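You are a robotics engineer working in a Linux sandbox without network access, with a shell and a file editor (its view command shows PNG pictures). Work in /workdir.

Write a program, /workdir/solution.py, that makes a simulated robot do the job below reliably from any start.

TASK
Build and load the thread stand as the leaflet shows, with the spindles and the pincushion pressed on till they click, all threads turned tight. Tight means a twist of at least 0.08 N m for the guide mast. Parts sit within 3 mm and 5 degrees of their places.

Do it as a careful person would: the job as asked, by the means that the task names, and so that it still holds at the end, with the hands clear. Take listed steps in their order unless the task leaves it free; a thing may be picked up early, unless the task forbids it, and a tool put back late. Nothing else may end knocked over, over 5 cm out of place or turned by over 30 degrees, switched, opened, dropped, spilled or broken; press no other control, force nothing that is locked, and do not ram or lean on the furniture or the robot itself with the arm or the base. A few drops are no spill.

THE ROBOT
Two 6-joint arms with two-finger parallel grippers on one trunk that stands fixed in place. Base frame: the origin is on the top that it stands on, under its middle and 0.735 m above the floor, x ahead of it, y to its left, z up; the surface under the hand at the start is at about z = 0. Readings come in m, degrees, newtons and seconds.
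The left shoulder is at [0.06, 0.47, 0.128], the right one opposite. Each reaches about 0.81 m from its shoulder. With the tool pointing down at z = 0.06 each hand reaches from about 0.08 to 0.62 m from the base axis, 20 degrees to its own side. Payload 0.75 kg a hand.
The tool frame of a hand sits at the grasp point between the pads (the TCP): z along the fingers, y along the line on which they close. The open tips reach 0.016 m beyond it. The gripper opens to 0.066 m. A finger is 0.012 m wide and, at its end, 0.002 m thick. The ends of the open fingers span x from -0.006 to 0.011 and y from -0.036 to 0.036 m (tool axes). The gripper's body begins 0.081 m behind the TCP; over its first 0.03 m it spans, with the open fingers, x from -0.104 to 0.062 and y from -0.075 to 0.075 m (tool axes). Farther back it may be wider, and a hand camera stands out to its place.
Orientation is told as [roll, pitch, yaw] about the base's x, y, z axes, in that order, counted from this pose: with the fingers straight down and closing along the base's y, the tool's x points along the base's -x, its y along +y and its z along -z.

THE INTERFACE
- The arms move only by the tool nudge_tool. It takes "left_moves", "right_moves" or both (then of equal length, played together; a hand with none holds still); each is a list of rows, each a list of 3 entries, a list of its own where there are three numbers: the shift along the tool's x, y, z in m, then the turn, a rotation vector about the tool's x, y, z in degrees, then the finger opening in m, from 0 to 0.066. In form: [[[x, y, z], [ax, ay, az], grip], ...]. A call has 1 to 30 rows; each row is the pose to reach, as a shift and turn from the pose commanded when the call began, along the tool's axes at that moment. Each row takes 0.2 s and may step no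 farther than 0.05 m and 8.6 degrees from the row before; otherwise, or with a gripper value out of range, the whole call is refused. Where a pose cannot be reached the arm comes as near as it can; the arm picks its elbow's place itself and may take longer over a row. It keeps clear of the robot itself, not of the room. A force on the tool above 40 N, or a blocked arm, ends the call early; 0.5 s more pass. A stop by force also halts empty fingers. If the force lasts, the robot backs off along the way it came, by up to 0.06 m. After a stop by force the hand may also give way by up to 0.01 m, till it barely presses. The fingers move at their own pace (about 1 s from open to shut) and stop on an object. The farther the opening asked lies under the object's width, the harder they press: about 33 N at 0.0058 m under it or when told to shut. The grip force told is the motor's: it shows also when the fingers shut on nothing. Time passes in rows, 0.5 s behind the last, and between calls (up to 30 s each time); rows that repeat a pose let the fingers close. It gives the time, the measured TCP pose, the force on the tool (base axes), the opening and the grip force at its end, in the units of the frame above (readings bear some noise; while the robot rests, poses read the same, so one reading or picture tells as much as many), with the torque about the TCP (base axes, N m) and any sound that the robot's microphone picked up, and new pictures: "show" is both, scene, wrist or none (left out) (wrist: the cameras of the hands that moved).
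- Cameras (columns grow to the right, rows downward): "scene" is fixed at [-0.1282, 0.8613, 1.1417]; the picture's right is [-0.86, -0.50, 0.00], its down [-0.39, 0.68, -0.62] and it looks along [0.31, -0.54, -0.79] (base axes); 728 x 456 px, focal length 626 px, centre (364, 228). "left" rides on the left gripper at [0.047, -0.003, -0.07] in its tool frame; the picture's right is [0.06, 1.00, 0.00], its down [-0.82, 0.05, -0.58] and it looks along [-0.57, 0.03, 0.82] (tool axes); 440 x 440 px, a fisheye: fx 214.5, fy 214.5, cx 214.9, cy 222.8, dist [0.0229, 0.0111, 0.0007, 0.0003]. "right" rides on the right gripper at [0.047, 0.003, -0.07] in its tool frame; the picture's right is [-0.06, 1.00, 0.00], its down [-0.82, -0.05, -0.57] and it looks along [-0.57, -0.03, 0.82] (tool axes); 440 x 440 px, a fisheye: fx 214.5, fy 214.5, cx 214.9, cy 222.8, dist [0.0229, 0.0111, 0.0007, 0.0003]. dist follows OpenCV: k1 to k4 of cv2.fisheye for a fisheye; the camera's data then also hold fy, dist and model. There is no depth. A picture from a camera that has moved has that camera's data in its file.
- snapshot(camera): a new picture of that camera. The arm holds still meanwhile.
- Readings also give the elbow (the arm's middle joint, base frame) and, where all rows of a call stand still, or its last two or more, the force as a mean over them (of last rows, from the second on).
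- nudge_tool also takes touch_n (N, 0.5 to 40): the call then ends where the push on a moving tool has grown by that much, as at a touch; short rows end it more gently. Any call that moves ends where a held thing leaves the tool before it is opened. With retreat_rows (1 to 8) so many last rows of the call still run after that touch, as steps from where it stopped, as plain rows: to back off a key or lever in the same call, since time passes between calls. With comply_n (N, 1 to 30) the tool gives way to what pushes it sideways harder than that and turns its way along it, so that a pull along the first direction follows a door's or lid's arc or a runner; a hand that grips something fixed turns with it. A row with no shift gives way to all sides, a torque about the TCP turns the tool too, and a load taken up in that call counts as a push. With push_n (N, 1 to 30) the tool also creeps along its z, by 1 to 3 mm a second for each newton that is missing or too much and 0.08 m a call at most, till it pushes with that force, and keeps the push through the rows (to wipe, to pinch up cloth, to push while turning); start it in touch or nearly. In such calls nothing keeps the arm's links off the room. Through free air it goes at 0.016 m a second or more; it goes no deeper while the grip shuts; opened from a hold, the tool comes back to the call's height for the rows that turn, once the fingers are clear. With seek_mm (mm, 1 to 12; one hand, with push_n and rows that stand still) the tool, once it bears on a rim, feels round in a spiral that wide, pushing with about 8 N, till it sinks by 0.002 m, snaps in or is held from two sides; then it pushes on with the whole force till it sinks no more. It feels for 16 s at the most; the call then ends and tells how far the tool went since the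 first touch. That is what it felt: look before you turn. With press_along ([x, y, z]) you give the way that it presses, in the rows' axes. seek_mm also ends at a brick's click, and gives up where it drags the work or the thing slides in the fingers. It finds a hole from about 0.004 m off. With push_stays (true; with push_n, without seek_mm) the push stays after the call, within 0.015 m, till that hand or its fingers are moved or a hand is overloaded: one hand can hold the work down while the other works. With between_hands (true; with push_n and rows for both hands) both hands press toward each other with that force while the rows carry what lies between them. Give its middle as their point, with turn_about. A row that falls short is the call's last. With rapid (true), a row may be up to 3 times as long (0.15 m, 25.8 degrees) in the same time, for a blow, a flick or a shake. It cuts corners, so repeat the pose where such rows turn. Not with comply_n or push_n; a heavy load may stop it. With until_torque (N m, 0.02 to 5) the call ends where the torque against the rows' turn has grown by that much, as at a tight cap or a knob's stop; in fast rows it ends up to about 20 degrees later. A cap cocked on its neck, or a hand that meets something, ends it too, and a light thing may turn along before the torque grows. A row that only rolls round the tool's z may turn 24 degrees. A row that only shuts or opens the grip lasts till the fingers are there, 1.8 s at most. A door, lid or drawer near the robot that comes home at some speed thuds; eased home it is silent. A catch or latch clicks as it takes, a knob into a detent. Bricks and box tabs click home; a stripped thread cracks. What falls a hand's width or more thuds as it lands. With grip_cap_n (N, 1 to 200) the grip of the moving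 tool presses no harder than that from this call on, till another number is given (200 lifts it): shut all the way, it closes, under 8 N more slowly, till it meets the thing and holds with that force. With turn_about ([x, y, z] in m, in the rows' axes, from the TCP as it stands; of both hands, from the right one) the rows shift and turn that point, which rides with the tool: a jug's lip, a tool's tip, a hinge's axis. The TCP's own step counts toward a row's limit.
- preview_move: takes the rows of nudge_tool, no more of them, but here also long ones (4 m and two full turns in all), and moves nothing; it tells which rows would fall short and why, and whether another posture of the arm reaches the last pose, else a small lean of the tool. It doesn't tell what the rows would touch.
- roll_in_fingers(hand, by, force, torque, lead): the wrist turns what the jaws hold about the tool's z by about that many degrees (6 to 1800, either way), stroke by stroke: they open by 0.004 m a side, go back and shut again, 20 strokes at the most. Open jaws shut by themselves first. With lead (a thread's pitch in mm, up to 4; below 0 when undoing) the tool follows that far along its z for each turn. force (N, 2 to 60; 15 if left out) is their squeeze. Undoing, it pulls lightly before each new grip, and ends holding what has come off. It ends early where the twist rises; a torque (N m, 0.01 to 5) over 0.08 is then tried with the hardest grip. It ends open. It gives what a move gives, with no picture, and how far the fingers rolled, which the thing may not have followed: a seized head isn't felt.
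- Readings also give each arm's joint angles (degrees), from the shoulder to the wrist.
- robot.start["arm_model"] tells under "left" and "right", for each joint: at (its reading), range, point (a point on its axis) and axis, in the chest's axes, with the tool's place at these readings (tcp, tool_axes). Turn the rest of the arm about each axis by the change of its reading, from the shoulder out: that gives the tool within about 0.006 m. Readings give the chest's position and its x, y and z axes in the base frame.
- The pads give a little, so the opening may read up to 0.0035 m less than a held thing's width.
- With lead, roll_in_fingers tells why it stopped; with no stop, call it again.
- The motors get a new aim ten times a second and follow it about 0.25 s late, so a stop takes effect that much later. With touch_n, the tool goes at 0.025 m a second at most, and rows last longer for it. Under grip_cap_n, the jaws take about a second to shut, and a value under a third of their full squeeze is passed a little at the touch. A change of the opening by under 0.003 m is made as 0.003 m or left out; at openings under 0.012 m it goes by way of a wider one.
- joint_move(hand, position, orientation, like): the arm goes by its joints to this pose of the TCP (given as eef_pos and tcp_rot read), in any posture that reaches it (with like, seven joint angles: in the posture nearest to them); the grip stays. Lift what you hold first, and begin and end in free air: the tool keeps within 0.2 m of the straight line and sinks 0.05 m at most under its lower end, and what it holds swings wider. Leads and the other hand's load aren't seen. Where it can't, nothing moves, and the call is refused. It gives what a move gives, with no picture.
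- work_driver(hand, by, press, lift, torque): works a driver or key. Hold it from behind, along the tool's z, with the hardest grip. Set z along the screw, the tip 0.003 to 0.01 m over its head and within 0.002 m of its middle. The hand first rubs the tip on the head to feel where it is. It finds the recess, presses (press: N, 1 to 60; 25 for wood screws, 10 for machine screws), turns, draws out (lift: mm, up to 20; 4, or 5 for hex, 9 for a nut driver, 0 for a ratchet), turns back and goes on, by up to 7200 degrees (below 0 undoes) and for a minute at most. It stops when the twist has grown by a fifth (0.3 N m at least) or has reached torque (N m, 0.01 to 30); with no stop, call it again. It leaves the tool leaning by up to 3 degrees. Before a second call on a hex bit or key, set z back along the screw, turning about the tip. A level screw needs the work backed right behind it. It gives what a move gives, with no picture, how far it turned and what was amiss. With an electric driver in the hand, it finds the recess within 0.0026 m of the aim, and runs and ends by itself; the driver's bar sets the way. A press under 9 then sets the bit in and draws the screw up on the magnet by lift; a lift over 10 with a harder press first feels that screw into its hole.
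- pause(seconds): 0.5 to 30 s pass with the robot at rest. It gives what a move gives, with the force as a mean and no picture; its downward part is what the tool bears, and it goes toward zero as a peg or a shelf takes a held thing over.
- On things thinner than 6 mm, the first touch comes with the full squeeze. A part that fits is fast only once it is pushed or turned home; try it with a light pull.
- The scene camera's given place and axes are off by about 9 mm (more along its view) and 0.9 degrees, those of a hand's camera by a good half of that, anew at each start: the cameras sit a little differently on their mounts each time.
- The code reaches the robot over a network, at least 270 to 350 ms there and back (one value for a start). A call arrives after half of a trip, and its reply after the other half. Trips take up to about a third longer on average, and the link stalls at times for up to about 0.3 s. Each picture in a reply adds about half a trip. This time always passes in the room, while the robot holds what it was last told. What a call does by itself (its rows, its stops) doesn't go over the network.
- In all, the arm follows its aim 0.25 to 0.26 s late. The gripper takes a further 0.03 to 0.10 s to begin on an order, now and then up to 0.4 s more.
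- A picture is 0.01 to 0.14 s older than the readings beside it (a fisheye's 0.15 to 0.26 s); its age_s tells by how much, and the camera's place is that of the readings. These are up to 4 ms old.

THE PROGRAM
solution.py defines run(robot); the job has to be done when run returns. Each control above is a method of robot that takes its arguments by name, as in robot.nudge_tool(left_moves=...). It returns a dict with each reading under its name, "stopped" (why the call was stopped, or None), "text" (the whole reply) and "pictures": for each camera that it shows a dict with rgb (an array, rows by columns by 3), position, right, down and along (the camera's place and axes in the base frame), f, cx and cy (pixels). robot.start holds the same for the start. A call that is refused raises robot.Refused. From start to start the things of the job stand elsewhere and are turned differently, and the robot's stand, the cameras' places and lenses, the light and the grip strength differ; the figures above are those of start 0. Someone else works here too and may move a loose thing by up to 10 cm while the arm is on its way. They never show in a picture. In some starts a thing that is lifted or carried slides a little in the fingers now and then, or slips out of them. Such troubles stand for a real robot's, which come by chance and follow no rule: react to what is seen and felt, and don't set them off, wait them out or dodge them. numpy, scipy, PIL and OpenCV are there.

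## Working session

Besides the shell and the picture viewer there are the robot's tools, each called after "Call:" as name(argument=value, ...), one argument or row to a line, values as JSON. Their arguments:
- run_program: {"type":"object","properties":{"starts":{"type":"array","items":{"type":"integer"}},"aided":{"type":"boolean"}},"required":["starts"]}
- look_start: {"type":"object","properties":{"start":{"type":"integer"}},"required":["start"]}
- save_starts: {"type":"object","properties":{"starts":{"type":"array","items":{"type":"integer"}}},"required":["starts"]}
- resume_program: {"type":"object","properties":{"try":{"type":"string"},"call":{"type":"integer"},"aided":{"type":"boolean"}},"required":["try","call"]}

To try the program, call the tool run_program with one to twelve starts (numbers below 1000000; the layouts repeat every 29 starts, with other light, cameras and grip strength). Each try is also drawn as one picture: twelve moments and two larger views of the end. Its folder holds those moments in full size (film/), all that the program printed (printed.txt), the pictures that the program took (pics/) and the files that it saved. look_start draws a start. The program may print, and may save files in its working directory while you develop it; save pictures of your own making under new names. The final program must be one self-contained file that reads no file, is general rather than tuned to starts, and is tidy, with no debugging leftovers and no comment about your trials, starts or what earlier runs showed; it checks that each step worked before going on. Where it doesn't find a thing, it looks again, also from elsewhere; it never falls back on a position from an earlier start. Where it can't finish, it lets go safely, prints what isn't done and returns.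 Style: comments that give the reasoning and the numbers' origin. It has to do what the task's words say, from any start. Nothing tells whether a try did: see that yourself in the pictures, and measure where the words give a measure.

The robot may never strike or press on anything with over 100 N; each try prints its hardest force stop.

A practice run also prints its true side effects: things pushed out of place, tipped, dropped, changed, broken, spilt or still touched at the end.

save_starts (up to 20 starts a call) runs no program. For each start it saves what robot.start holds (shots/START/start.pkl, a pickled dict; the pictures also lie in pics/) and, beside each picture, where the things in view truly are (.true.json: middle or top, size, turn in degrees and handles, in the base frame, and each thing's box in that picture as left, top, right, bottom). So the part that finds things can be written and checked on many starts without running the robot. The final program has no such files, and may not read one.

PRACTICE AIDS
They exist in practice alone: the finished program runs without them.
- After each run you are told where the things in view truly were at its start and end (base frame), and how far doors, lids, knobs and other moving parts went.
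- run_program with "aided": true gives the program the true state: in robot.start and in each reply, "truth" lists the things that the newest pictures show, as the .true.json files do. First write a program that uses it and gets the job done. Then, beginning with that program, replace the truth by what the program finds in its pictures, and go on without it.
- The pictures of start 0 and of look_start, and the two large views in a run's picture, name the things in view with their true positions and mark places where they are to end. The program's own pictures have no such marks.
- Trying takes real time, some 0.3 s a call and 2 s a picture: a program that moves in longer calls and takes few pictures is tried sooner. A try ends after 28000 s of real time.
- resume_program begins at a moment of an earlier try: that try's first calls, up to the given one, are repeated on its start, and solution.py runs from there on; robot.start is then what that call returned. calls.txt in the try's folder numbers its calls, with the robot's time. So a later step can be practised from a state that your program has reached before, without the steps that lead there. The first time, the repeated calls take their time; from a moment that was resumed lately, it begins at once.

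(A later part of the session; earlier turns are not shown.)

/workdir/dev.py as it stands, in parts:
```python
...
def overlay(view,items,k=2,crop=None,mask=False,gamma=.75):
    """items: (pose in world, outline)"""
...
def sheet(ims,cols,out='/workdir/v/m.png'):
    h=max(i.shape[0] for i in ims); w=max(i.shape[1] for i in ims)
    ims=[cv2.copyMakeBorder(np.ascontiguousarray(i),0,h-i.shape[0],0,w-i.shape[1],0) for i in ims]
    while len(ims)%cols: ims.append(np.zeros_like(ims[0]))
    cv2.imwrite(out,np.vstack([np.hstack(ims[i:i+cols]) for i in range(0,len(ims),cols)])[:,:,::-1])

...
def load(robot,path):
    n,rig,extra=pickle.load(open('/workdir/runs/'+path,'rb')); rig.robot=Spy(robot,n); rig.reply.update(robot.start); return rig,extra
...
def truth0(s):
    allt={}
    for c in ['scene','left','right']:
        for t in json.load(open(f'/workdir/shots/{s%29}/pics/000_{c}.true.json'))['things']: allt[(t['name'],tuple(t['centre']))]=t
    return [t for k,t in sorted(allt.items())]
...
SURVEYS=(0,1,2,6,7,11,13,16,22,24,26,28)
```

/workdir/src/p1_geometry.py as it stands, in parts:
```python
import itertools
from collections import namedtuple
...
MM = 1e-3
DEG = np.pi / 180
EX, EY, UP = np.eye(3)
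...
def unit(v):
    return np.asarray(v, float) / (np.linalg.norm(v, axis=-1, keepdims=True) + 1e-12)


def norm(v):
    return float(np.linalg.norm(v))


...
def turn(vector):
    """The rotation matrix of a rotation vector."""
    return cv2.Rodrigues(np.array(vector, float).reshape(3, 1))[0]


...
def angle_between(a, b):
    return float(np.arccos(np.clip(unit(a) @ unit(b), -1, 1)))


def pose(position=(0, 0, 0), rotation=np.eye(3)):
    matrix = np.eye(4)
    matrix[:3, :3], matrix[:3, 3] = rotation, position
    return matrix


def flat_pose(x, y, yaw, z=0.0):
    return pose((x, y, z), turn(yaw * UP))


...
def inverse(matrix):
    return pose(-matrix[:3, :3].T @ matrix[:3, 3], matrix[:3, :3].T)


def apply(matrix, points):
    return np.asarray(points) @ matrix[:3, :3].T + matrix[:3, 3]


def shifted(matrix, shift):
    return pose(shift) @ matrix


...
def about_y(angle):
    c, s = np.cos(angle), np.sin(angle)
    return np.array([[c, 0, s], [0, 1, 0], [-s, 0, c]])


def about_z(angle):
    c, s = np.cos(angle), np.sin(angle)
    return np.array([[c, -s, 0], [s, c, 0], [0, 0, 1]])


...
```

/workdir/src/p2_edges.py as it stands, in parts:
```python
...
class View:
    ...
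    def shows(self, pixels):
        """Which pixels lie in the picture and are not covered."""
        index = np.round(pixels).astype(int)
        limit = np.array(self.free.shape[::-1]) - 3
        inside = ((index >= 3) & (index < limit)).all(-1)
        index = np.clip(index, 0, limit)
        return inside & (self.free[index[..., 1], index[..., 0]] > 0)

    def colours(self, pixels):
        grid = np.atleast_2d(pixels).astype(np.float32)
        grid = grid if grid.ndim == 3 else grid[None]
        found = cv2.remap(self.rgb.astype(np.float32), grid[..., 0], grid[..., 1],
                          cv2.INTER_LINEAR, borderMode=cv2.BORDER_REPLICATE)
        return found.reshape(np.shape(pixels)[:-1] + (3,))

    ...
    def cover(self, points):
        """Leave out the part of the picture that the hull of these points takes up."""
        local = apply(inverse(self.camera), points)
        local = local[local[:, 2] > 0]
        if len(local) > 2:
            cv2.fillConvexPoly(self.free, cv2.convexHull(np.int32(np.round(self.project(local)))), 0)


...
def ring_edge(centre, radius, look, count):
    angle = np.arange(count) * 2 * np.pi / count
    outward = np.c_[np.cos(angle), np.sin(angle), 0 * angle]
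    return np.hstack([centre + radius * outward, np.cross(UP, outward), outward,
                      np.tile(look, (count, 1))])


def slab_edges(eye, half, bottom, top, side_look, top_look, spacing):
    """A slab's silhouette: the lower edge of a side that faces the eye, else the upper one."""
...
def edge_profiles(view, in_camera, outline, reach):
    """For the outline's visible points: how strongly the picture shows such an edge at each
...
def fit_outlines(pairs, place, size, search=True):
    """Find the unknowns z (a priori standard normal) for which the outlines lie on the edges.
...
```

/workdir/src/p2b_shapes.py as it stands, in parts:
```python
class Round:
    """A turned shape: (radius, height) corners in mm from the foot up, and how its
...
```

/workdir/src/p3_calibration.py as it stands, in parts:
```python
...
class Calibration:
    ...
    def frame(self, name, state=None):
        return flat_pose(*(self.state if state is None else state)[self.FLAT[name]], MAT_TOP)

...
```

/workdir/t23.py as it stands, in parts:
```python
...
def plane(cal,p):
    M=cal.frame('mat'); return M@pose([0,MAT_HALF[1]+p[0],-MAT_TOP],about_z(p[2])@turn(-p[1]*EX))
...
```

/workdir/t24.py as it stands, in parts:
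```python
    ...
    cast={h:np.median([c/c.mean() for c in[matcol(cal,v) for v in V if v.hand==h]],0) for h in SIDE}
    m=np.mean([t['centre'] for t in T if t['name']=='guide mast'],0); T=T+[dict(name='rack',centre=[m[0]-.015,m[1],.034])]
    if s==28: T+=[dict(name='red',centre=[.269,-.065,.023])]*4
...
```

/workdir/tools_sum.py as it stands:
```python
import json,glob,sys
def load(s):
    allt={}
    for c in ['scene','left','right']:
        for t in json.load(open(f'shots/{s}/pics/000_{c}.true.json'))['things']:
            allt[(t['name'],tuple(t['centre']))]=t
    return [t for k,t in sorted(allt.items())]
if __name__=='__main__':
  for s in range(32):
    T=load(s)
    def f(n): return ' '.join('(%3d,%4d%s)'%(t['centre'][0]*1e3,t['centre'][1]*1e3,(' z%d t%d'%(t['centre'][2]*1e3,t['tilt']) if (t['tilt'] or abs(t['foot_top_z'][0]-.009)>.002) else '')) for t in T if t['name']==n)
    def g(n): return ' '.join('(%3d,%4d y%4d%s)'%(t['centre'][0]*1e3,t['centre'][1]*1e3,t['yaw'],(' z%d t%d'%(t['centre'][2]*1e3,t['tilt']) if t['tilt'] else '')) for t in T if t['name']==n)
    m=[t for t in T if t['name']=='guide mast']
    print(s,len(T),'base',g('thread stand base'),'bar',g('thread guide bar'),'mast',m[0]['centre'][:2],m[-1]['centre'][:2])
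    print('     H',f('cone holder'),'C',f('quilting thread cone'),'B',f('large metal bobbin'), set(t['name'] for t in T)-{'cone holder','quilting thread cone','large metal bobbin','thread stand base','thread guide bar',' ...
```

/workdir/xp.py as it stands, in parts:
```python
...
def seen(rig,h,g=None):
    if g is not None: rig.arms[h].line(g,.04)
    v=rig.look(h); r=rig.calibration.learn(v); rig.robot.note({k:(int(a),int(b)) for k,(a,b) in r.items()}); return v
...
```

View /workdir/v/m.png

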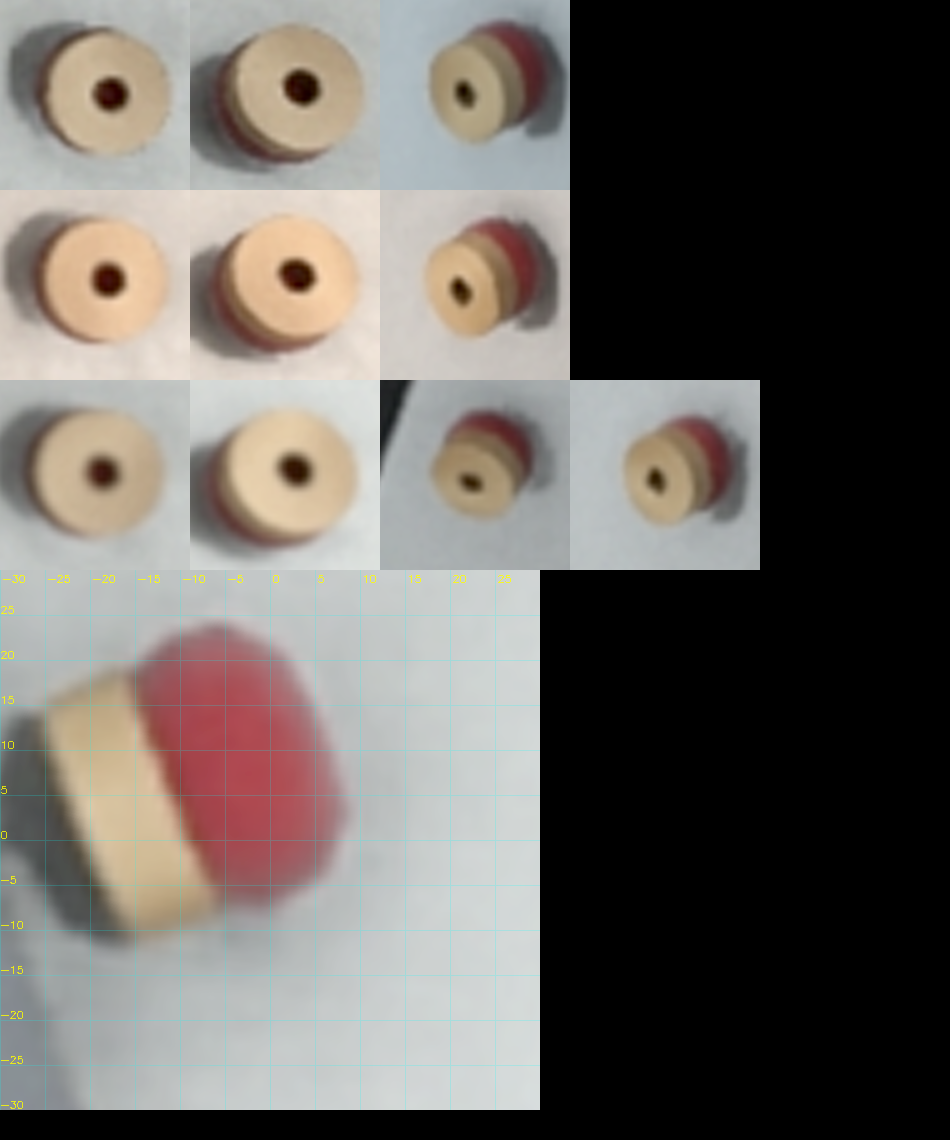

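```bash
cd /workdir && git init -q 2>/dev/null; cat > .gitignore <<'E'
runs
shots
pics
*.pkl
v
__pycache__
start0
E
mv src/p3b_finding.py /tmp/p3b_old.py
cat > src/p5_parts.py <<'E'


# ----------------------------------------------------------------------------
# The parts: their looks, their bulk and where to grip them. Sizes are in mm,
# measured in rectified pictures; a part's origin is the middle of its foot.
# ----------------------------------------------------------------------------
class Solid:
    """An upright cylinder (one half-width) or a box (two) between two heights, in mm."""

    def __init__(self, half, bottom, top, x=0, y=0):
        self.centre = MM * np.array([x, y, (bottom + top) / 2])
        self.half = MM * np.r_[half, (top - bottom) / 2]

    def distance(self, points):
        local = points - self.centre
        if len(self.half) == 2:
            local = np.stack([np.hypot(local[..., 0], local[..., 1]), local[..., 2]], -1)
        beyond = abs(local) - self.half
        return np.sqrt((np.maximum(beyond, 0) ** 2).sum(-1)) + np.minimum(beyond.max(-1), 0)

    def points(self, spacing):
        """Points on the surface, at most this far apart."""
        ticks = [np.linspace(-h, h, int(np.ceil(2 * h / spacing)) + 1) for h in self.half]
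        if len(self.half) == 2:
            count = max(8, int(2 * np.pi * self.half[0] / spacing))
            return np.vstack([ring_edge(self.centre + z * UP, self.half[0], DARKER, count)[:, :3]
                              for z in ticks[1]])
        grid = np.array(list(itertools.product(*ticks)))
        return self.centre + grid[(abs(grid) > self.half - 1e-9).any(1)]


# tone: (red - green) + i (blue - yellow) over the brightness, and how far its hue varies.
# look: the weights of red, green and blue whose sum rises from this colour to grey.
Colour = namedtuple("Colour", "tone spread look")
BLUE = Colour(-0.12 + 0.88j, 16 * DEG, (0.6, 0.3, -0.9, 0))
BEIGE = Colour(0.07 - 0.22j, 25 * DEG, (-0.9, 0, 0.9, 0))
PINK = Colour(0.9 - 0.03j, 14 * DEG, (-0.45, 0.8, -0.2, 0))
RED = Colour(1.12 - 0.5j, 11 * DEG, (-0.8, 0.2, 0.6, 0))
WOOD = Colour(0.22 - 0.40j, 25 * DEG, (-0.8, 0, 0.8, 0))
THREADS = {"blue": BLUE, "beige": BEIGE, "pink": PINK}  # the leaflet's order, toward the peg


class Kind:
    """grips: heights at which the pads may hold it; width: what the opening then reads;
    rests: the tilts in degrees, other than upright, at which it can lie; round: whether
    it is the same from all sides."""

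    def __init__(self, name, outline, solids, colours=(), grips=(), width=0, rests=()):
        self.name, self.outline, self.solids, self.colours = name, outline, solids, colours
        self.grips, self.width, self.rests = MM * np.array(grips), MM * width, DEG * np.array(rests)
        self.points = np.vstack([solid.points(0.008) for solid in solids])
        self.middle = self.points[:, 2].max() / 2 * UP
        self.radius = np.hypot(*self.points[:, :2].T).max()
        self.round = all(len(solid.half) == 2 for solid in solids)


def block(half, height, holes=()):
    """The outline of a wooden block with holes (x, radius) along its middle."""
    rings = [ring_edge(MM * np.array([x, 0, height]), MM * radius, (0.9, 0, -0.5, 0), 10) for x, radius in holes]
    return lambda eye: np.vstack([slab_edges(eye, MM * np.array(half), 0, MM * height,
                                             WOOD.look, WOOD.look, 0.005), *rings])


MAST = Kind("mast", Round([(7, 0), (7, 136), (3.8, 136), (3.8, 148), (3, 149)], ANY_SHADE, spacing=3).outline,
            [Solid(7, 0, 136), Solid(3.8, 136, 149)], (), [112], 12.5, [90])
SPINDLE = Kind("spindle", Round([(3.9, 0), (3.9, 89), (3, 90)], ANY_SHADE, spacing=3).outline,
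               [Solid(3.9, 0, 90)], (), [68], 6.6, [90])
HOLDER = Kind("cone holder",
              Round([(17.8, 3), (17.8, 3.3), (11.8, 3.3), (9, 29.6)], BRIGHTER, [(4.4, 29.6, DARKER)]).outline,
              [Solid(18, 0, 3.3), Solid(11.5, 3.3, 16), Solid(10, 16, 30)], (), [18], 19.5, [107, 180])
CUSHION = Kind("pincushion",
               Round([(14.2, 0), (14.2, 10.5), (16, 14), (16.5, 18.5), (15.5, 23), (11, 27.5)], RED.look,
                     [(4, 0, DARKER), (14.2, 0, WOOD.look)]).outline,
               [Solid(14.2, 0, 11), Solid(16.5, 11, 25), Solid(11, 25, 28)], (RED, WOOD), [17], 32, [83, 180])
CONES = [Kind(name + " cone",
              Round([(21.3, 6), (17.5, 65.5)], colour.look,
                    [(6.4, 73, DARKER), (10.2, 73, BRIGHTER), (24.9, 4, BRIGHTER)]).outline,
              [Solid(25, 0, 5), Solid(21.3, 5, 35), Solid(19.5, 35, 66), Solid(10, 66, 73)],
              (colour,), [48], 38, [97]) for name, colour in THREADS.items()]
BOBBINS = [Kind(name + " bobbin", Round([(12.6, 0), (12.6, 11)], colour.look, [(2.9, 11, DARKER)]).outline,
                [Solid(12.6, 0, 11)], (colour,), [8], 24.1, [90]) for name, colour in THREADS.items()]
BAR = Kind("guide bar", block((122, 10), 9, [(-110, 4.4), (110, 4.4)]), [Solid((122, 10), 0, 9)], (WOOD,), [6.5], 19)
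RACK = Kind("rack", block((113, 24), 25), [Solid((113, 24), 0, 25)], (WOOD,))
RACK_SLOTS = [(MAST, -0.09), (SPINDLE, -0.045), (SPINDLE, 0.0), (SPINDLE, 0.045), (MAST, 0.09)]
RACK_FLOOR = 0.004  # the height at which the masts and spindles stand in the rack
PLATE = Kind("base", plate_outline,
             [Solid(PLATE_HALF / MM, 0, 14), Solid(4, 14, 23, *PEG[:2] / MM),
              *[Solid(3, 14, 23, *stud[:2] / MM) for stud in STUDS],
              *[Solid(2.5, 14, 30, *pin[:2] / MM) for pin in PINS]])
# The leaflet's easel, from the middle of its foot up its slope, and the robot's own post.
EASEL = Kind("easel", None, [Solid((215, 15), -10, 305, 0, 15)])
POST = Kind("post", None, [Solid(65, 0, 600)])


class Thing:
    def __init__(self, kind, where):
        self.kind, self.pose = kind, where
        self.seat = None  # once it is mounted, its pose on the plate

    @property
    def middle(self):
        return apply(self.pose, self.kind.middle)

    @property
    def points(self):
        return apply(self.pose, self.kind.points)

    @property
    def tilt(self):
        return angle_between(self.pose[:3, 2], UP)

    def distance(self, points):
        local = apply(inverse(self.pose), points)
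        return np.min([solid.distance(local) for solid in self.kind.solids], 0)


def ground(mat, points):
    """The height of the mat, or of the bare table, under points."""
    return MAT_TOP * (abs(apply(inverse(mat), points)[..., :2]) < MAT_HALF).all(-1)


def rested(kind, xy, rotation, mat):
    """The pose of a part so turned, with its middle over xy, let down till it touches."""
    where = pose((*xy, 0), rotation) @ pose(-kind.middle)
    points = apply(where, kind.points)
    return shifted(where, (ground(mat, points) - points[:, 2]).max() * UP)
E
cat > src/p6_finding.py <<'E'


# ----------------------------------------------------------------------------
# Finding things. Where the pictures, laid out on a level plane, agree on a
# part's colour, its outline is tried in each way in which it can lie.
# ----------------------------------------------------------------------------
CELL = 0.0025
TABLE = np.stack(np.meshgrid(np.arange(0.05, 0.8, CELL), np.arange(-0.6, 0.65, CELL), indexing="ij"), -1)


def from_above(views, height, feature):
    """The mean of feature(view), a picture, over the views, as laid out on a level plane.
    A view counts the more, the nearer it is. Gives also the sum of the weights."""
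    points = np.dstack([TABLE, np.full(TABLE.shape[:2], height)])
    total, weights = 0, 1e-3
    for view in views:
        pixels = view.pixels(points).astype(np.float32)
        weight = view.shows(pixels) * (0.3 / np.linalg.norm(points - view.camera[:3, 3], axis=-1)) ** 2
        total = total + weight * cv2.remap(np.float32(feature(view)), pixels, None, cv2.INTER_LINEAR)
        weights = weights + weight
    return total / weights, weights


def best_rectangle(image, half, rim, yaws):
    """x, y and yaw of the rectangle in which the image stands out most from a rim round it."""
    size = int((norm(half) + 2 * rim) / CELL)
    grid = CELL * np.mgrid[-size:size + 1, -size:size + 1].transpose(1, 2, 0)
    found = []
    for yaw in yaws:
        beyond = (abs(grid @ about_z(yaw)[:2, :2]) - half).max(-1)
        inner, outer = (-rim < beyond) & (beyond < 0), (0 < beyond) & (beyond < rim)
        score = cv2.filter2D(image, -1, inner / inner.sum() - outer / outer.sum(),
                             borderType=cv2.BORDER_REPLICATE)
        found.append((score.max(), *TABLE.reshape(-1, 2)[score.argmax()], yaw))
    return np.array(max(found)[1:])


def logarithm(view):
    return np.log(cv2.GaussianBlur(np.float32(view.rgb), (0, 0), 0.7) + 6)


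def darkness(view):
    level = logarithm(view).mean(2)
    return np.clip(np.percentile(level[view.free > 0], 90) - level, 0, 0.6)


def plate_tint(view):
    tint = logarithm(view) @ [-1, 0.5, 0.5]
    return np.clip(tint - np.median(tint[view.free > 0]), -0.05, 0.25)


def likeness(view, colours):
    """From 0 to 1 for each pixel: how much it is of one of these colours."""
    red, green, blue = cv2.split(cv2.GaussianBlur(np.float32(view.rgb / view.white), (0, 0), 0.8))
    tone = (red - green + 1j * (blue - (red + green) / 2)) / ((red + green + blue) / 3 + 8)
    return np.max([np.clip(abs(tone / colour.tone) / 0.3 - 1, 0, 1)
                   * np.exp(-0.5 * (np.angle(tone / colour.tone) / colour.spread) ** 2) for colour in colours], 0)


def spots(view, size, operation):
    """How much darker (black hat) or brighter (top hat) than round about the narrow things are."""
    disc = cv2.getStructuringElement(cv2.MORPH_ELLIPSE, (size, size))
    return cv2.morphologyEx(logarithm(view).min(2), operation, disc)


def evidence(kind, view):
    if kind.colours:
        return likeness(view, kind.colours)
    # A white holder is bright on the mat; on the white table, its dark bore gives it away.
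    bore = cv2.dilate(spots(view, 11, cv2.MORPH_BLACKHAT), np.ones((5, 5)))
    return np.clip(bore - 0.25, 0, 0.5) + np.clip(spots(view, 35, cv2.MORPH_TOPHAT) - 0.15, 0, 0.4)


def masked(view, things):
    """A copy of the view without what these things cover."""
    view = copy.copy(view)
    view.free = view.free.copy()
    for thing in things:
        view.cover(thing.points)
    return view


def views_of(point, views, things, count=4):
    """The nearest views that show a point, without what stands before it."""
    found = []
    for view in sorted(views, key=lambda view: norm(view.camera[:3, 3] - point)):
        eye = view.camera[:3, 3]
        if len(found) < count and view.shows(view.pixels(point)):
            ray = np.linspace(point, eye, 40)[1:]
            found.append(masked(view, [thing for thing in things if thing.kind not in (PLATE, EASEL)
                                       and 0 < thing.distance(ray).argmin() and thing.distance(ray).min() < 0.15]))
    return found


def fit_pose(kind, views, where, shift, rise, tilt, spin=0.0):
    """The part's pose near a guess that is so uncertain, and the share of its edges found."""
    spread, middle = np.r_[shift, shift, rise, tilt, tilt, spin], apply(where, kind.middle)

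    def place(z):
        step = spread * z
        return pose(middle + step[:3], where[:3, :3] @ turn(step[3:])) @ pose(-kind.middle)

    if not views:
        return where, 0.0
    cameras = [inverse(view.camera) for view in views]
    fit = fit_outlines([(view, kind.outline) for view in views], lambda z: [c @ place(z) for c in cameras], 6)
    # A few edge points, or a pose far from the guess, prove little.
    return place(fit.z), fit.found.sum() / (fit.seen.sum() + 12) - 0.01 * max(0, fit.z @ fit.z - 8)


def lying(kind, xy, mat):
    """The ways in which a round part can lie at a place, the likeliest first: each a pose,
    how uncertain its tilt is, and a handicap for the freedom that this gives the fit."""
    yield rested(kind, xy, np.eye(3), mat), 1 * DEG, 0.0
    local = apply(inverse(mat), (*xy, 0))[:2]
    for axis in (0, 1):
        if abs(abs(local[axis]) - MAT_HALF[axis]) < kind.radius + 0.008:  # tipped over the mat's edge
            downhill = np.sign(local[axis]) * mat[:3, axis]
            for slope in np.arcsin(MAT_TOP / kind.radius * np.array([0.55, 0.85])):
                yield rested(kind, xy, turn(slope * np.cross(UP, downhill)), mat), 4 * DEG, 0.03
    for tilt in kind.rests:
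        for yaw in np.arange(0, 2 * np.pi, np.pi / 6) if tilt < 3 else [0]:
            yield rested(kind, xy, about_z(yaw) @ about_y(tilt), mat), (9 if tilt < 3 else 2) * DEG, 0.06


def find_round(kind, views, things, mat, count=1):
    """The best few places for a round part that is not among the things: (merit, pose)."""
    height = 0.034 if kind is HOLDER else MAT_TOP + kind.middle[2]
    votes, weights = from_above([masked(view, things) for view in views], height,
                                lambda view: evidence(kind, view))
    votes = cv2.GaussianBlur(votes * weights / (weights + 0.3), (0, 0), 0.35 * kind.radius / CELL)
    for thing in things:
        votes[thing.distance(np.dstack([TABLE, np.full(votes.shape, 0.02)])) < 0.4 * kind.radius] = 0
    found = []
    while len(found) < count + 4 and sum(merit > SURE for merit, _ in found) < count and votes.max() > 0.1:
        xy, vote = TABLE.reshape(-1, 2)[votes.argmax()], votes.max()
        near, best = views_of(np.r_[xy, height], views, things, 3), (-1.0, None)
        for guess, tilt, handicap in lying(kind, xy, mat):
            if best[0] < 0.85 - 2 * handicap:
                where, share = fit_pose(kind, near, guess, 0.3 * kind.radius, 0.0007 + 0.02 * tilt, tilt)
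                best = max(best, (share - handicap, where), key=lambda entry: entry[0])
        votes[np.linalg.norm(TABLE - xy, axis=-1) < 1.7 * kind.radius] = 0
        if all(norm(apply(best[1], kind.middle) - apply(other, kind.middle)) > 0.02 for _, other in found):
            found.append(best)
            if DEBUG: DEBUG(kind, xy, vote, best)
    return sorted(found, key=lambda entry: -entry[0])[:count]


SURE = 0.6
DEBUG = None


def find_block(kind, views, things, mat):
    """The best place for the rack or the bar: (merit, pose)."""
    half, height = kind.solids[0].half[:2], MAT_TOP + 1.3 * kind.middle[2]
    votes, weights = from_above([masked(view, things) for view in views], height,
                                lambda view: evidence(kind, view))
    *xy, yaw = best_rectangle(votes * weights / (weights + 0.3), half, 0.02, DEG * np.arange(0, 180, 3))
    near, found = views_of(np.r_[xy, height], views, things), []
    for pitch in DEG * np.array([0] if kind is RACK else [0, 4, -4]):  # one end may lie off the mat
        guess = rested(kind, xy, about_z(yaw) @ about_y(pitch), mat)
        tilt = (0.3 if kind is RACK else 4) * DEG
        where, share = fit_pose(kind, near, guess, 0.005, 0.0005 + 0.03 * tilt, tilt, 2 * DEG)
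        found.append((share, where))
    return max(found, key=lambda entry: entry[0])


def easel_pose(views, mat):
    """The easel stands 0.03 m behind the mat and leans back by 30 degrees. The dark panel
    of its leaflet lies 0.05 m up the slope and 0.1 m to the right of the middle."""
    slope = mat @ pose((0, MAT_HALF[1] + 0.029, -MAT_TOP), turn(-30 * DEG * EX))
    along = np.arange(-0.15, 0.35, 0.004)
    points = apply(slope, np.stack(np.broadcast_arrays(along[:, None], 0, np.linspace(0.03, 0.07, 5)), -1))
    total, count = 0, 0.3
    for view in views:
        pixels = view.pixels(points).astype(np.float32)
        total = total + view.shows(pixels) * cv2.remap(darkness(view), pixels, None, cv2.INTER_LINEAR)
        count = count + view.shows(pixels)
    panel = along[gaussian_filter1d((total / count).mean(1), 10).argmax()]
    return slope @ pose((panel - 0.1, 0, 0))
E
sed -i 's/^import itertools/import copy\nimport itertools/' src/p1_geometry.py
cat > t29.py <<'E'
from dev import *
import dev
S=pickle.load(open('surv.pkl','rb')); ims=[]
NAME={'cone holder':'cone holder','cone':'quilting thread cone','bobbin':'large metal bobbin','guide bar':'thread guide bar'}
for s in ([int(a) for a in sys.argv[1:]] or SURVEYS):
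    cal,V=S[s]; t0=time.time(); mat=cal.frame('mat'); T=truth0(s); b=[t for t in T if t['name']=='thread stand base'][0]; off=np.r_[cal.state[37:39]-b['centre'][:2],0]
    things=[Thing(PLATE,cal.frame('plate')),Thing(POST,np.eye(4)),Thing(EASEL,easel_pose(V,mat))]; out=[]
    def add(k,m,P):
        t=Thing(k,P); things.append(t); n=NAME.get(k.name,NAME.get(k.name.split()[-1])); C=[x for x in T if x['name']==n]; e=''
        if C:
            x=min(C,key=lambda x:norm(t.middle-x['centre'])); d=(t.middle-off-x['centre'])/MM; e='%.0f,%.0f t%.0f/%d'%(norm(d[:2]),d[2],t.tilt/DEG,x['tilt'])
        elif k is CUSHION: e='t%.0f'%(t.tilt/DEG)
        out.append('%s %.2f %s'%(''.join(w[:2] for w in k.name.split()),m,e))
    if sys.argv[1:]: dev.DEBUG=lambda k,xy,vote,best:print('   ',k.name,xy/MM,'%.2f %.2f'%(vote,best[0]),'t%.0f'%(angle_between(best[1][:3,2],UP)/DEG))
    add(RACK,*find_block(RACK,V,things,mat)); R=things[-1].pose
    things+=[Thing(k,R@pose((x,0,RACK_FLOOR))) for k,x in RACK_SLOTS]
    add(BAR,*find_block(BAR,V,things,mat))
    for k,n in [(CONES[0],1),(CONES[2],1),(CUSHION,1),(CONES[1],1),*[(k,1) for k in BOBBINS],(HOLDER,3)]:
        for m,P in find_round(k,V,things,mat,n): add(k,m,P)
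    print(s,'%.0fs'%(time.time()-t0),' | '.join(out),flush=True)
    S[s]=(cal,V,[(t.kind.name,t.pose) for t in things])
pickle.dump({s:v[2] for s,v in S.items() if len(v)>2},open('found.pkl','wb'))
E
python3 t29.py
```

```text
0 17s ra 0.55  | guba 0.93 2,0 t7/0 | blco 0.81 4,6 t1/0 | pico 0.60 6,6 t17/18 | pi 0.54 t76 | beco 0.92 1,4 t0/0 | blbo 0.93 1,-0 t0/0 | bebo 0.75 3,1 t0/0 | pibo 0.87 0,-0 t0/0 | coho 0.87 1,-0 t1/0 | coho 0.86 1,0 t1/0 | coho 0.86 2,-0 t1/0
1 27s ra 0.55  | guba 0.82 3,-0 t13/0 | blco 0.55 5,4 t0/0 | pico 0.65 6,3 t2/0 | pi 0.52 t1 | beco 0.80 4,4 t1/0 | blbo 0.87 3,0 t0/0 | bebo 0.51 452,3 t71/0 | pibo 0.75 3,0 t1/0 | coho 0.81 2,1 t1/0 | coho 0.80 2,1 t1/0 | coho 0.17 200,-10 t134/0
2 17s ra 0.58  | guba 0.96 2,1 t2/0 | blco 0.63 3,2 t18/20 | pico 0.85 3,4 t1/0 | pi 0.55 t1 | beco 0.78 1,6 t1/0 | blbo 0.92 4,0 t0/0 | bebo 0.68 2,1 t0/0 | pibo 0.91 2,-1 t0/0 | coho 0.80 3,0 t0/0 | coho 0.44 9,4 t15/23 | coho 0.21 295,-12 t122/0
6 13s ra 0.56  | guba 0.94 1,-0 t8/0 | blco 0.74 3,6 t18/19 | pico 0.74 2,6 t11/12 | pi 0.73 t1 | beco 0.83 1,4 t1/0 | blbo 0.92 2,-0 t0/0 | bebo 0.70 2,1 t0/0 | pibo 0.88 1,-1 t0/0 | coho 0.88 3,1 t1/0 | coho 0.84 2,0 t1/0 | coho 0.18 181,-9 t134/25
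7 20s ra 0.54  | guba 0.91 1,-1 t10/0 | blco 0.64 3,4 t1/0 | pico 0.70 1,2 t15/15 | pi 0.46 t88 | beco 0.85 2,5 t1/0 | blbo 0.93 1,-2 t0/0 | bebo 0.55 0,0 t0/0 | pibo 0.70 1,1 t0/0 | coho 0.80 1,0 t1/0 | coho 0.73 1,1 t0/0 | coho 0.65 2,3 t1/0
11 12s ra 0.57  | guba 0.92 0,-1 t3/11 | blco 0.89 0,3 t1/0 | pico 0.77 3,6 t1/0 | pi 0.70 t1 | beco 0.89 3,6 t1/0 | blbo 0.90 1,-0 t0/0 | bebo 0.69 2,0 t0/0 | pibo 0.87 0,-1 t0/0 | coho 0.85 2,-0 t1/0 | coho 0.76 2,0 t0/0 | coho 0.65 2,-0 t0/0
13 16s ra 0.57  | guba 0.92 3,1 t9/0 | blco 0.77 5,4 t1/0 | pico 0.70 5,5 t1/0 | pi 0.70 t19 | beco 0.86 2,3 t0/0 | blbo 0.89 4,-0 t0/0 | bebo 0.56 4,0 t0/0 | pibo 0.78 5,1 t0/0 | coho 0.84 3,-0 t1/0 | coho 0.32 186,-13 t113/26 | coho 0.19 278,-3 t95/26
16 21s ra 0.58  | guba 0.86 5,0 t4/0 | blco 0.45 4,-3 t10/19 | pico 0.81 4,4 t1/0 | pi 0.64 t87 | beco 0.77 3,4 t0/0 | blbo 0.70 4,1 t44/39 | bebo 0.56 2,-1 t0/0 | pibo 0.92 2,-1 t0/0 | coho 0.82 3,1 t1/0 | coho 0.82 4,1 t1/0 | coho 0.80 4,0 t1/0
22 20s ra 0.56  | guba 0.84 7,1 t1/0 | blco 0.56 12,6 t3/0 | pico 0.95 6,4 t1/0 | pi 0.61 t91 | beco 0.83 3,3 t0/0 | blbo 0.72 8,-1 t0/0 | bebo 0.61 4,-0 t1/0 | pibo 0.89 3,-1 t0/0 | coho 0.79 7,2 t1/0 | coho 0.28 260,-3 t98/0 | coho 0.23 239,-9 t0/0
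24 23s ra 0.56  | guba 0.81 2,2 t9/0 | blco 0.53 4,5 t0/0 | pico 0.91 2,4 t0/0 | pi 0.46 t1 | beco 0.82 1,4 t0/0 | blbo 0.66 1,0 t0/0 | bebo 0.54 2,1 t0/0 | pibo 0.88 1,-1 t1/0 | coho 0.82 2,1 t1/0 | coho 0.16 153,-1 t116/0 | coho 0.16 238,-9 t0/0
26 17s ra 0.56  | guba 0.85 0,-3 t0/28 | blco 0.46 1,-1 t13/16 | pico 0.77 3,5 t1/0 | pi 0.76 t1 | beco 0.89 1,5 t0/0 | blbo 0.80 1,1 t0/0 | bebo 0.67 2,1 t0/0 | pibo 0.81 1,1 t0/0 | coho 0.88 1,0 t1/0 | coho 0.83 1,2 t1/0 | coho 0.17 197,-6 t132/0
28 19s ra 0.54  | guba 0.91 1,1 t7/0 | blco 0.48 6,5 t1/0 | pico 0.65 4,5 t1/0 | pi 0.66 t99 | beco 0.76 2,4 t0/0 | blbo 0.92 1,-2 t0/0 | bebo 0.67 2,0 t0/0 | pibo 0.80 2,1 t0/0 | coho 0.85 1,1 t1/0 | coho 0.81 1,1 t1/0 | coho 0.64 1,1 t1/0
```

```bash
cd /workdir && cat > t30.py <<'E'
from dev import *
S=pickle.load(open('surv.pkl','rb')); F=pickle.load(open('found.pkl','rb')); K={k.name:k for k in[MAST,SPINDLE,HOLDER,CUSHION,*CONES,*BOBBINS,BAR,RACK,PLATE,EASEL,POST]}
ims=[]
for a in sys.argv[1:]:
    s,n,w=a.split(':'); s=int(s); w=int(w); cal,V=S[s]; T=[Thing(K[k],P) for k,P in F[s]]; t=[t for t in T if t.kind.name==n][0]
    for v in views_of(t.middle,V,[x for x in T if x is not t],3): ims.append(overlay(v,[(t.pose,t.kind.outline)],100/w,(*v.pixels(t.middle),w),mask=True))
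sheet(ims,6)
E
python3 t30.py "16:blue cone:36" "28:blue cone:36" "24:blue cone:36" "24:pincushion:18" "24:beige bobbin:15" "7:beige bobbin:15" "0:rack:100" "7:rack:100"
```

```text
(no output)
```

View /workdir/v/m.png

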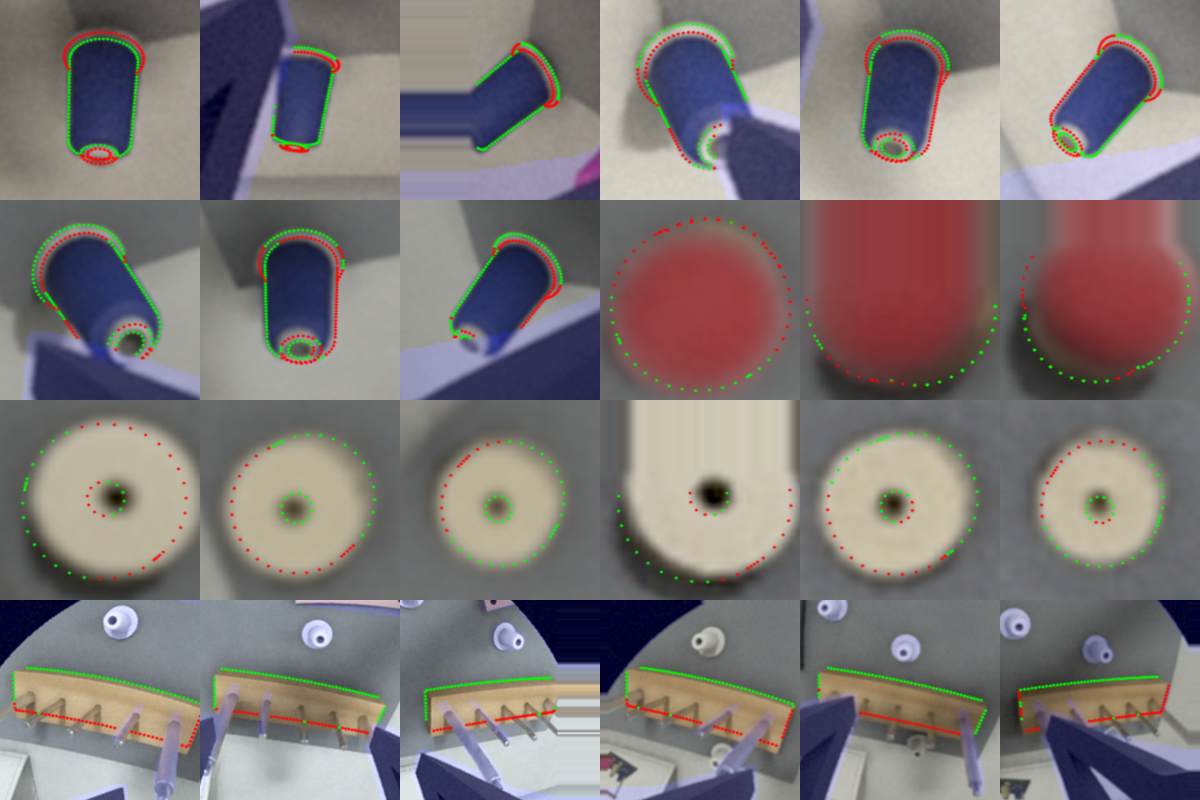

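```bash
cd /workdir && cat > t31.py <<'E'
from dev import *
S=pickle.load(open('surv.pkl','rb')); F=pickle.load(open('found.pkl','rb'))
inst=[]
for s in SURVEYS[:8]:
    cal,V=S[s]; T=truth0(s); b=[t for t in T if t['name']=='thread stand base'][0]; off=np.r_[cal.state[37:39]-b['centre'][:2],0]
    m=np.array([t['centre'] for t in T if t['name']=='guide mast']); c=m.mean(0)+off; d=m[-1]-m[0]
    P=flat_pose(*c[:2],np.arctan2(d[1],d[0])%np.pi,.009); inst.append((P,views_of(c*[1,1,0]+[0,0,.03],V,[],4)))
def score(t):
    o=block(t[:2],t[2]); s=0
    for P,vs in inst:
        for v in vs:
            st,_=edge_profiles(v,inverse(v.camera)@P@pose((0,t[3]*MM,0)),o,2); s+=np.tanh(np.maximum(st,0).mean(1)/.1).mean() if len(st) else 0
    return s
th=np.array([113,26,28.,0])
for step in(2,1,1,.5,.5):
    for j in range(4):
        c=[th+np.eye(4)[j]*step*k for k in(-2,-1,0,1,2)]; th=c[int(np.argmax([score(t) for t in c]))]
    print(th,score(th))
sheet([overlay(v,[(P,block(th[:2],th[2]))],1.5,(*v.pixels(P[:3,3]),100)) for P,vs in inst[:2] for v in vs],4)
E
python3 t31.py
```

```text
[113.  28.  24.   2.] 16.862453136464676
[114.  29.  25.   1.] 17.54225949823408
[114.  29.  24.   1.] 17.58626704834013
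[114.  29.  24.   1.] 17.58626704834013
[114.  29.  24.   1.] 17.58626704834013
```

View /workdir/v/m.png

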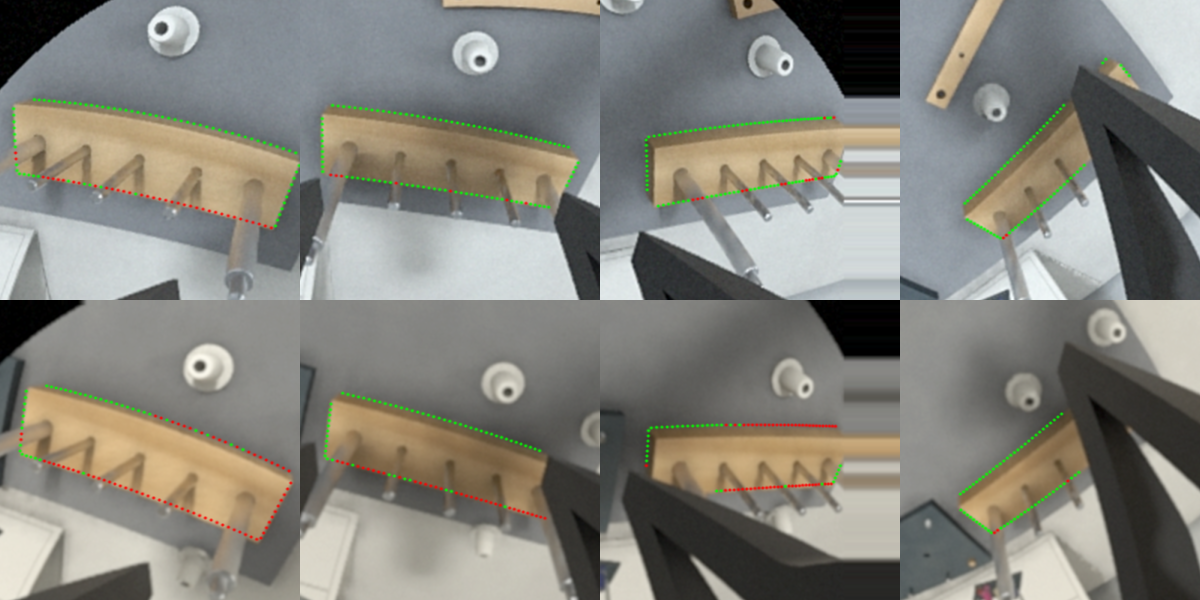

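```bash
cd /workdir && python3 - <<'E'
s=open('src/p5_parts.py').read()
s=s.replace('block((113, 24), 25), [Solid((113, 24), 0, 25)]','block((114, 29), 24), [Solid((114, 29), 0, 24)]')
s=s.replace('(RED, WOOD), [17]','(WOOD, RED), [17]')
open('src/p5_parts.py','w').write(s)
s=open('src/p6_finding.py').read()
a=s.index('def likeness'); b=s.index('def spots')
s=s[:a]+'''def likeness(rgb, colour):
    """From 0 to 1 for each white-balanced pixel: how much it is of this colour."""
    red, green, blue = np.moveaxis(rgb, -1, 0)
    tone = (red - green + 1j * (blue - (red + green) / 2)) / ((red + green + blue) / 3 + 8) / colour.tone
    return np.clip(abs(tone) / 0.3 - 1, 0, 1) * np.exp(-0.5 * (np.angle(tone) / colour.spread) ** 2)


'''+s[b:]
s=s.replace('''        return likeness(view, kind.colours)
''','''        rgb = cv2.GaussianBlur(np.float32(view.rgb / view.white), (0, 0), 0.8)
        return np.max([likeness(rgb, colour) for colour in kind.colours], 0)
''')
a=s.index('def fit_pose'); b=s.index('def lying')
s=s[:a]+'''def colour_match(kind, views, where):
    """How well the side of a part that faces the cameras shows its colours, from 0 to 1.
    Of two colours, the second begins 10.5 mm above the foot, as on the pincushion."""
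    matches = []
    for view in views:
        toward = unit(apply(inverse(where), view.camera[:3, 3]) - kind.middle)
        probes = kind.skin[:, None] + np.linspace(0.003, 2 * kind.radius, 8)[:, None] * toward
        points = kind.skin[kind.distance(probes).min(1) > 0.001]
        pixels = view.pixels(apply(where, points - 0.15 * (points - kind.middle)))
        rgb = view.colours(pixels) / view.white
        matches.append(np.where(points[:, 2] < 0.0105, likeness(rgb, kind.colours[0]),
                                likeness(rgb, kind.colours[-1]))[view.shows(pixels)])
    return np.concatenate(matches).sum() / (sum(map(len, matches)) + 1)


def fit_pose(kind, views, where, shift, rise, tilt, spin=0.0):
    """The part's pose near a guess that is so uncertain, and its merit from 0 to 1: the
    share of its edges that is found, lessened if its colour is missing."""
    if not views:
        return where, 0.0
    spread, middle = np.r_[shift, shift, rise, tilt, tilt, spin], apply(where, kind.middle)
    cameras = [inverse(view.camera) for view in views]

    def part_at(z):
        step = spread * z[:6]
        return pose(middle + step[:3], where[:3, :3] @ turn(step[3:])) @ pose(-kind.middle)

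    def place(z):
        # Each picture may be off by about a pixel against the others.
        part, slips = part_at(z), 0.2 * DEG * z[6:].reshape(-1, 2)
        return [pose(rotation=turn([*slip, 0])) @ camera @ part for slip, camera in zip(slips, cameras)]

    fit = fit_outlines([(view, kind.outline) for view in views], place, 6 + 2 * len(views))
    # A few edge points, or a pose far from the guess, prove little.
    merit = fit.found.sum() / (fit.seen.sum() + 12) - 0.01 * max(0, fit.z[:6] @ fit.z[:6] - 8)
    if kind.colours:
        match = colour_match(kind, views, part_at(fit.z))
        if DEBUG: DEBUG(kind.name, 'tilt %.0f edges %.2f colour %.2f' % (angle_between(part_at(fit.z)[:3, 2], UP) / DEG, merit, match))
        merit *= min(1.0, 0.3 + match)
    return part_at(fit.z), merit


'''+s[b:]
s=s.replace("DEBUG(kind, xy, vote, best)","DEBUG('==', kind.name, xy / MM, vote, best[0])")
a=s.index('    for pitch in DEG'); b=s.index('def easel_pose')
s=s[:a]+'''    # The bar may lie with one end, or with one long side, off the mat.
    tilts = [(0, 0)] if kind is RACK else [(0, 0), (0, 4), (0, -4), (14, 2), (14, -2), (-14, 2), (-14, -2), (27, 0), (-27, 0)]
    for roll, pitch in DEG * np.array(tilts):
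        guess = rested(kind, xy, about_z(yaw) @ about_y(pitch) @ turn(roll * EX), mat)
        if not (roll or pitch) or np.ptp(ground(mat, apply(guess, kind.points * [1, 1.6, 1]))) > 0:
            tilt = (2 if roll or pitch else 0.3) * DEG
            where, merit = fit_pose(kind, near, guess, 0.005, 0.0005 + 0.03 * tilt, tilt, 2 * DEG)
            found.append((merit - 0.1 * abs(roll) - 0.2 * abs(pitch), where))
    return max(found, key=lambda entry: entry[0])


'''+s[b:]
open('src/p6_finding.py','w').write(s)
s=open('src/p5_parts.py').read()
s=s.replace('''        self.round = all(len(solid.half) == 2 for solid in solids)
''','''        self.round = all(len(solid.half) == 2 for solid in solids)
        # For colours to be looked up, a round part needs points on its end faces too.
        inner = [(self.points - [0, 0, 0]) * [part, part, 1] for part in ((1, 0.65) if self.round else (1,))]
        self.skin = np.vstack([points[abs(self.distance(points)) < MM] for points in inner])

    def distance(self, points):
        return np.min([solid.distance(points) for solid in self.solids], 0)
''').replace("(self.points - [0, 0, 0])","self.points")
s=s.replace('''        local = apply(inverse(self.pose), points)
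        return np.min([solid.distance(local) for solid in self.kind.solids], 0)
''','''        return self.kind.distance(apply(inverse(self.pose), points))
''')
open('src/p5_parts.py','w').write(s)
s=open('t29.py').read()
a=s.index("    if sys.argv[1:]: dev"); b=s.index("    add(RACK")
s=s[:a]+"    if os.environ.get('D'): dev.DEBUG=lambda *a:print(*a) if os.environ['D'] in str(a) else 0\n"+s[b:]
open('t29.py','w').write(s)
E
python3 t29.py; python3 tools_sum.py | tail -32 | head -26 | grep -o "H .* C" | tr '\n' ' '
```

```text
0 16s ra 0.90  | guba 0.89 3,-1 t0/0 | blco 0.90 2,3 t1/0 | pico 0.66 3,4 t17/18 | pi 0.62 t80 | beco 0.93 2,4 t1/0 | blbo 0.93 1,-1 t0/0 | bebo 0.73 3,1 t0/0 | pibo 0.85 0,-1 t0/0 | coho 0.85 1,1 t1/0 | coho 0.85 1,1 t1/0 | coho 0.84 1,1 t0/0
1 21s ra 0.86  | guba 0.82 3,0 t16/0 | blco 0.62 3,2 t0/0 | pico 0.74 5,1 t1/0 | pi 0.54 t1 | beco 0.82 5,5 t1/0 | blbo 0.90 3,-1 t0/0 | bebo 0.51 4,0 t0/0 | pibo 0.79 3,0 t0/0 | coho 0.81 2,1 t1/0 | coho 0.80 2,1 t1/0 | coho 0.18 235,-16 t104/0
2 19s ra 0.87  | guba 0.96 2,-0 t0/0 | blco 0.65 5,0 t18/20 | pico 0.91 3,3 t1/0 | pi 0.53 t2 | beco 0.86 1,4 t1/0 | blbo 0.93 4,-1 t0/0 | bebo 0.68 2,1 t0/0 | pibo 0.93 2,-1 t0/0 | coho 0.80 3,0 t0/0 | coho 0.58 14,9 t24/23 | coho 0.21 292,-11 t123/0
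6 18s ra 0.89  | guba 0.92 1,-0 t0/0 | blco 0.75 2,2 t19/19 | pico 0.72 3,3 t11/12 | pi 0.68 t177 | beco 0.83 1,4 t1/0 | blbo 0.93 2,-1 t0/0 | bebo 0.73 3,1 t0/0 | pibo 0.87 1,-1 t0/0 | coho 0.88 3,1 t1/0 | coho 0.83 2,0 t1/0 | coho 0.24 177,-1 t107/25
7 20s ra 0.86  | guba 0.86 1,5 t11/0 | blco 0.75 1,1 t0/0 | pico 0.81 0,3 t14/15 | pi 0.49 t1 | beco 0.89 2,4 t0/0 | blbo 0.93 1,-2 t0/0 | bebo 0.61 1,0 t0/0 | pibo 0.79 2,1 t0/0 | coho 0.81 1,2 t1/0 | coho 0.74 1,1 t1/0 | coho 0.65 1,1 t1/0
11 15s ra 0.90  | guba 0.90 1,3 t0/11 | blco 0.86 1,2 t1/0 | pico 0.90 2,3 t1/0 | pi 0.69 t177 | beco 0.92 2,4 t1/0 | blbo 0.93 1,-1 t0/0 | bebo 0.75 3,0 t0/0 | pibo 0.86 0,-0 t0/0 | coho 0.85 2,0 t1/0 | coho 0.76 2,1 t0/0 | coho 0.67 2,-0 t0/0
13 18s ra 0.90  | guba 0.89 3,0 t0/0 | blco 0.76 7,2 t0/0 | pico 0.78 7,2 t0/0 | pi 0.69 t31 | beco 0.86 2,4 t0/0 | blbo 0.93 5,-1 t0/0 | bebo 0.61 4,0 t0/0 | pibo 0.80 5,0 t0/0 | coho 0.83 3,0 t1/0 | coho 0.28 185,-8 t108/26 | coho 0.21 277,-3 t94/26
16 23s ra 0.90  | guba 0.86 5,-1 t0/0 | blco 0.48 8,5 t2/19 | pico 0.82 3,2 t0/0 | pi 0.62 t1 | beco 0.79 3,4 t0/0 | blbo 0.84 4,-2 t44/39 | bebo 0.55 2,-1 t0/0 | pibo 0.92 2,-0 t0/0 | coho 0.84 4,1 t1/0 | coho 0.82 3,0 t0/0 | coho 0.80 4,-0 t1/0
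22 20s ra 0.90  | guba 0.88 8,1 t16/0 | blco 0.64 8,2 t2/0 | pico 0.93 5,3 t1/0 | pi 0.56 t0 | beco 0.83 3,4 t0/0 | blbo 0.92 8,-0 t1/0 | bebo 0.61 4,-0 t1/0 | pibo 0.88 3,-1 t0/0 | coho 0.80 6,1 t1/0 | coho 0.24 239,-9 t0/0 | coho 0.24 261,-4 t94/0
24 29s ra 0.88  | guba 0.83 3,5 t15/0 | blco 0.58 1,2 t1/0 | pico 0.89 2,4 t0/0 | pi 0.55 t1 | beco 0.83 3,5 t0/0 | blbo 0.86 2,0 t0/0 | bebo 0.55 2,0 t0/0 | pibo 0.87 0,-0 t1/0 | coho 0.84 2,0 t1/0 | coho 0.19 156,-4 t94/0 | coho 0.18 196,-15 t136/0
26 23s ra 0.89  | guba 0.89 0,-2 t29/28 | blco 0.44 2,-1 t17/16 | pico 0.89 2,3 t0/0 | pi 0.69 t177 | beco 0.90 2,5 t1/0 | blbo 0.87 1,0 t0/0 | bebo 0.65 2,1 t0/0 | pibo 0.88 1,0 t0/0 | coho 0.88 1,1 t1/0 | coho 0.84 1,0 t1/0 | coho 0.19 161,-12 t133/19
28 23s ra 0.88  | guba 0.89 1,-1 t0/0 | blco 0.55 3,2 t1/0 | pico 0.76 2,2 t0/0 | pi 0.54 t2 | beco 0.78 3,5 t0/0 | blbo 0.92 1,-1 t0/0 | bebo 0.65 2,0 t0/0 | pibo 0.82 2,0 t0/0 | coho 0.83 0,2 t1/0 | coho 0.83 1,1 t1/0 | coho 0.65 1,0 t0/0
H (384, 320) (393, 467) (394, 400) C H (382, 473) (438, 482) (472, 547 z15 t0) C H (329, 385) (349, 479) (402, 455) C H (349, 186) (546, 366) (560, 447 z21 t24) C H (340, 469) (377, 290) (542, 440) C H (339, 356) (360, 274) (373, 424) C H (398, 453) (561, 373 z21 t23) (681, 396 z15 t0) C H (314, 458) (385, 305) (607, 445 z15 t0) C H (391, 455) (554, 499 z15 t0) (559, 399 z21 t24) C H (375, 330) (393, 495 z20 t19) (397, 397) C H (384, 358) (386, 461) (447, 495 z20 t19) C H (320, 237) (390, 373) (531, 494 z20 t20) C H (347, 362) (384, 425) (538, 337) C 
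```

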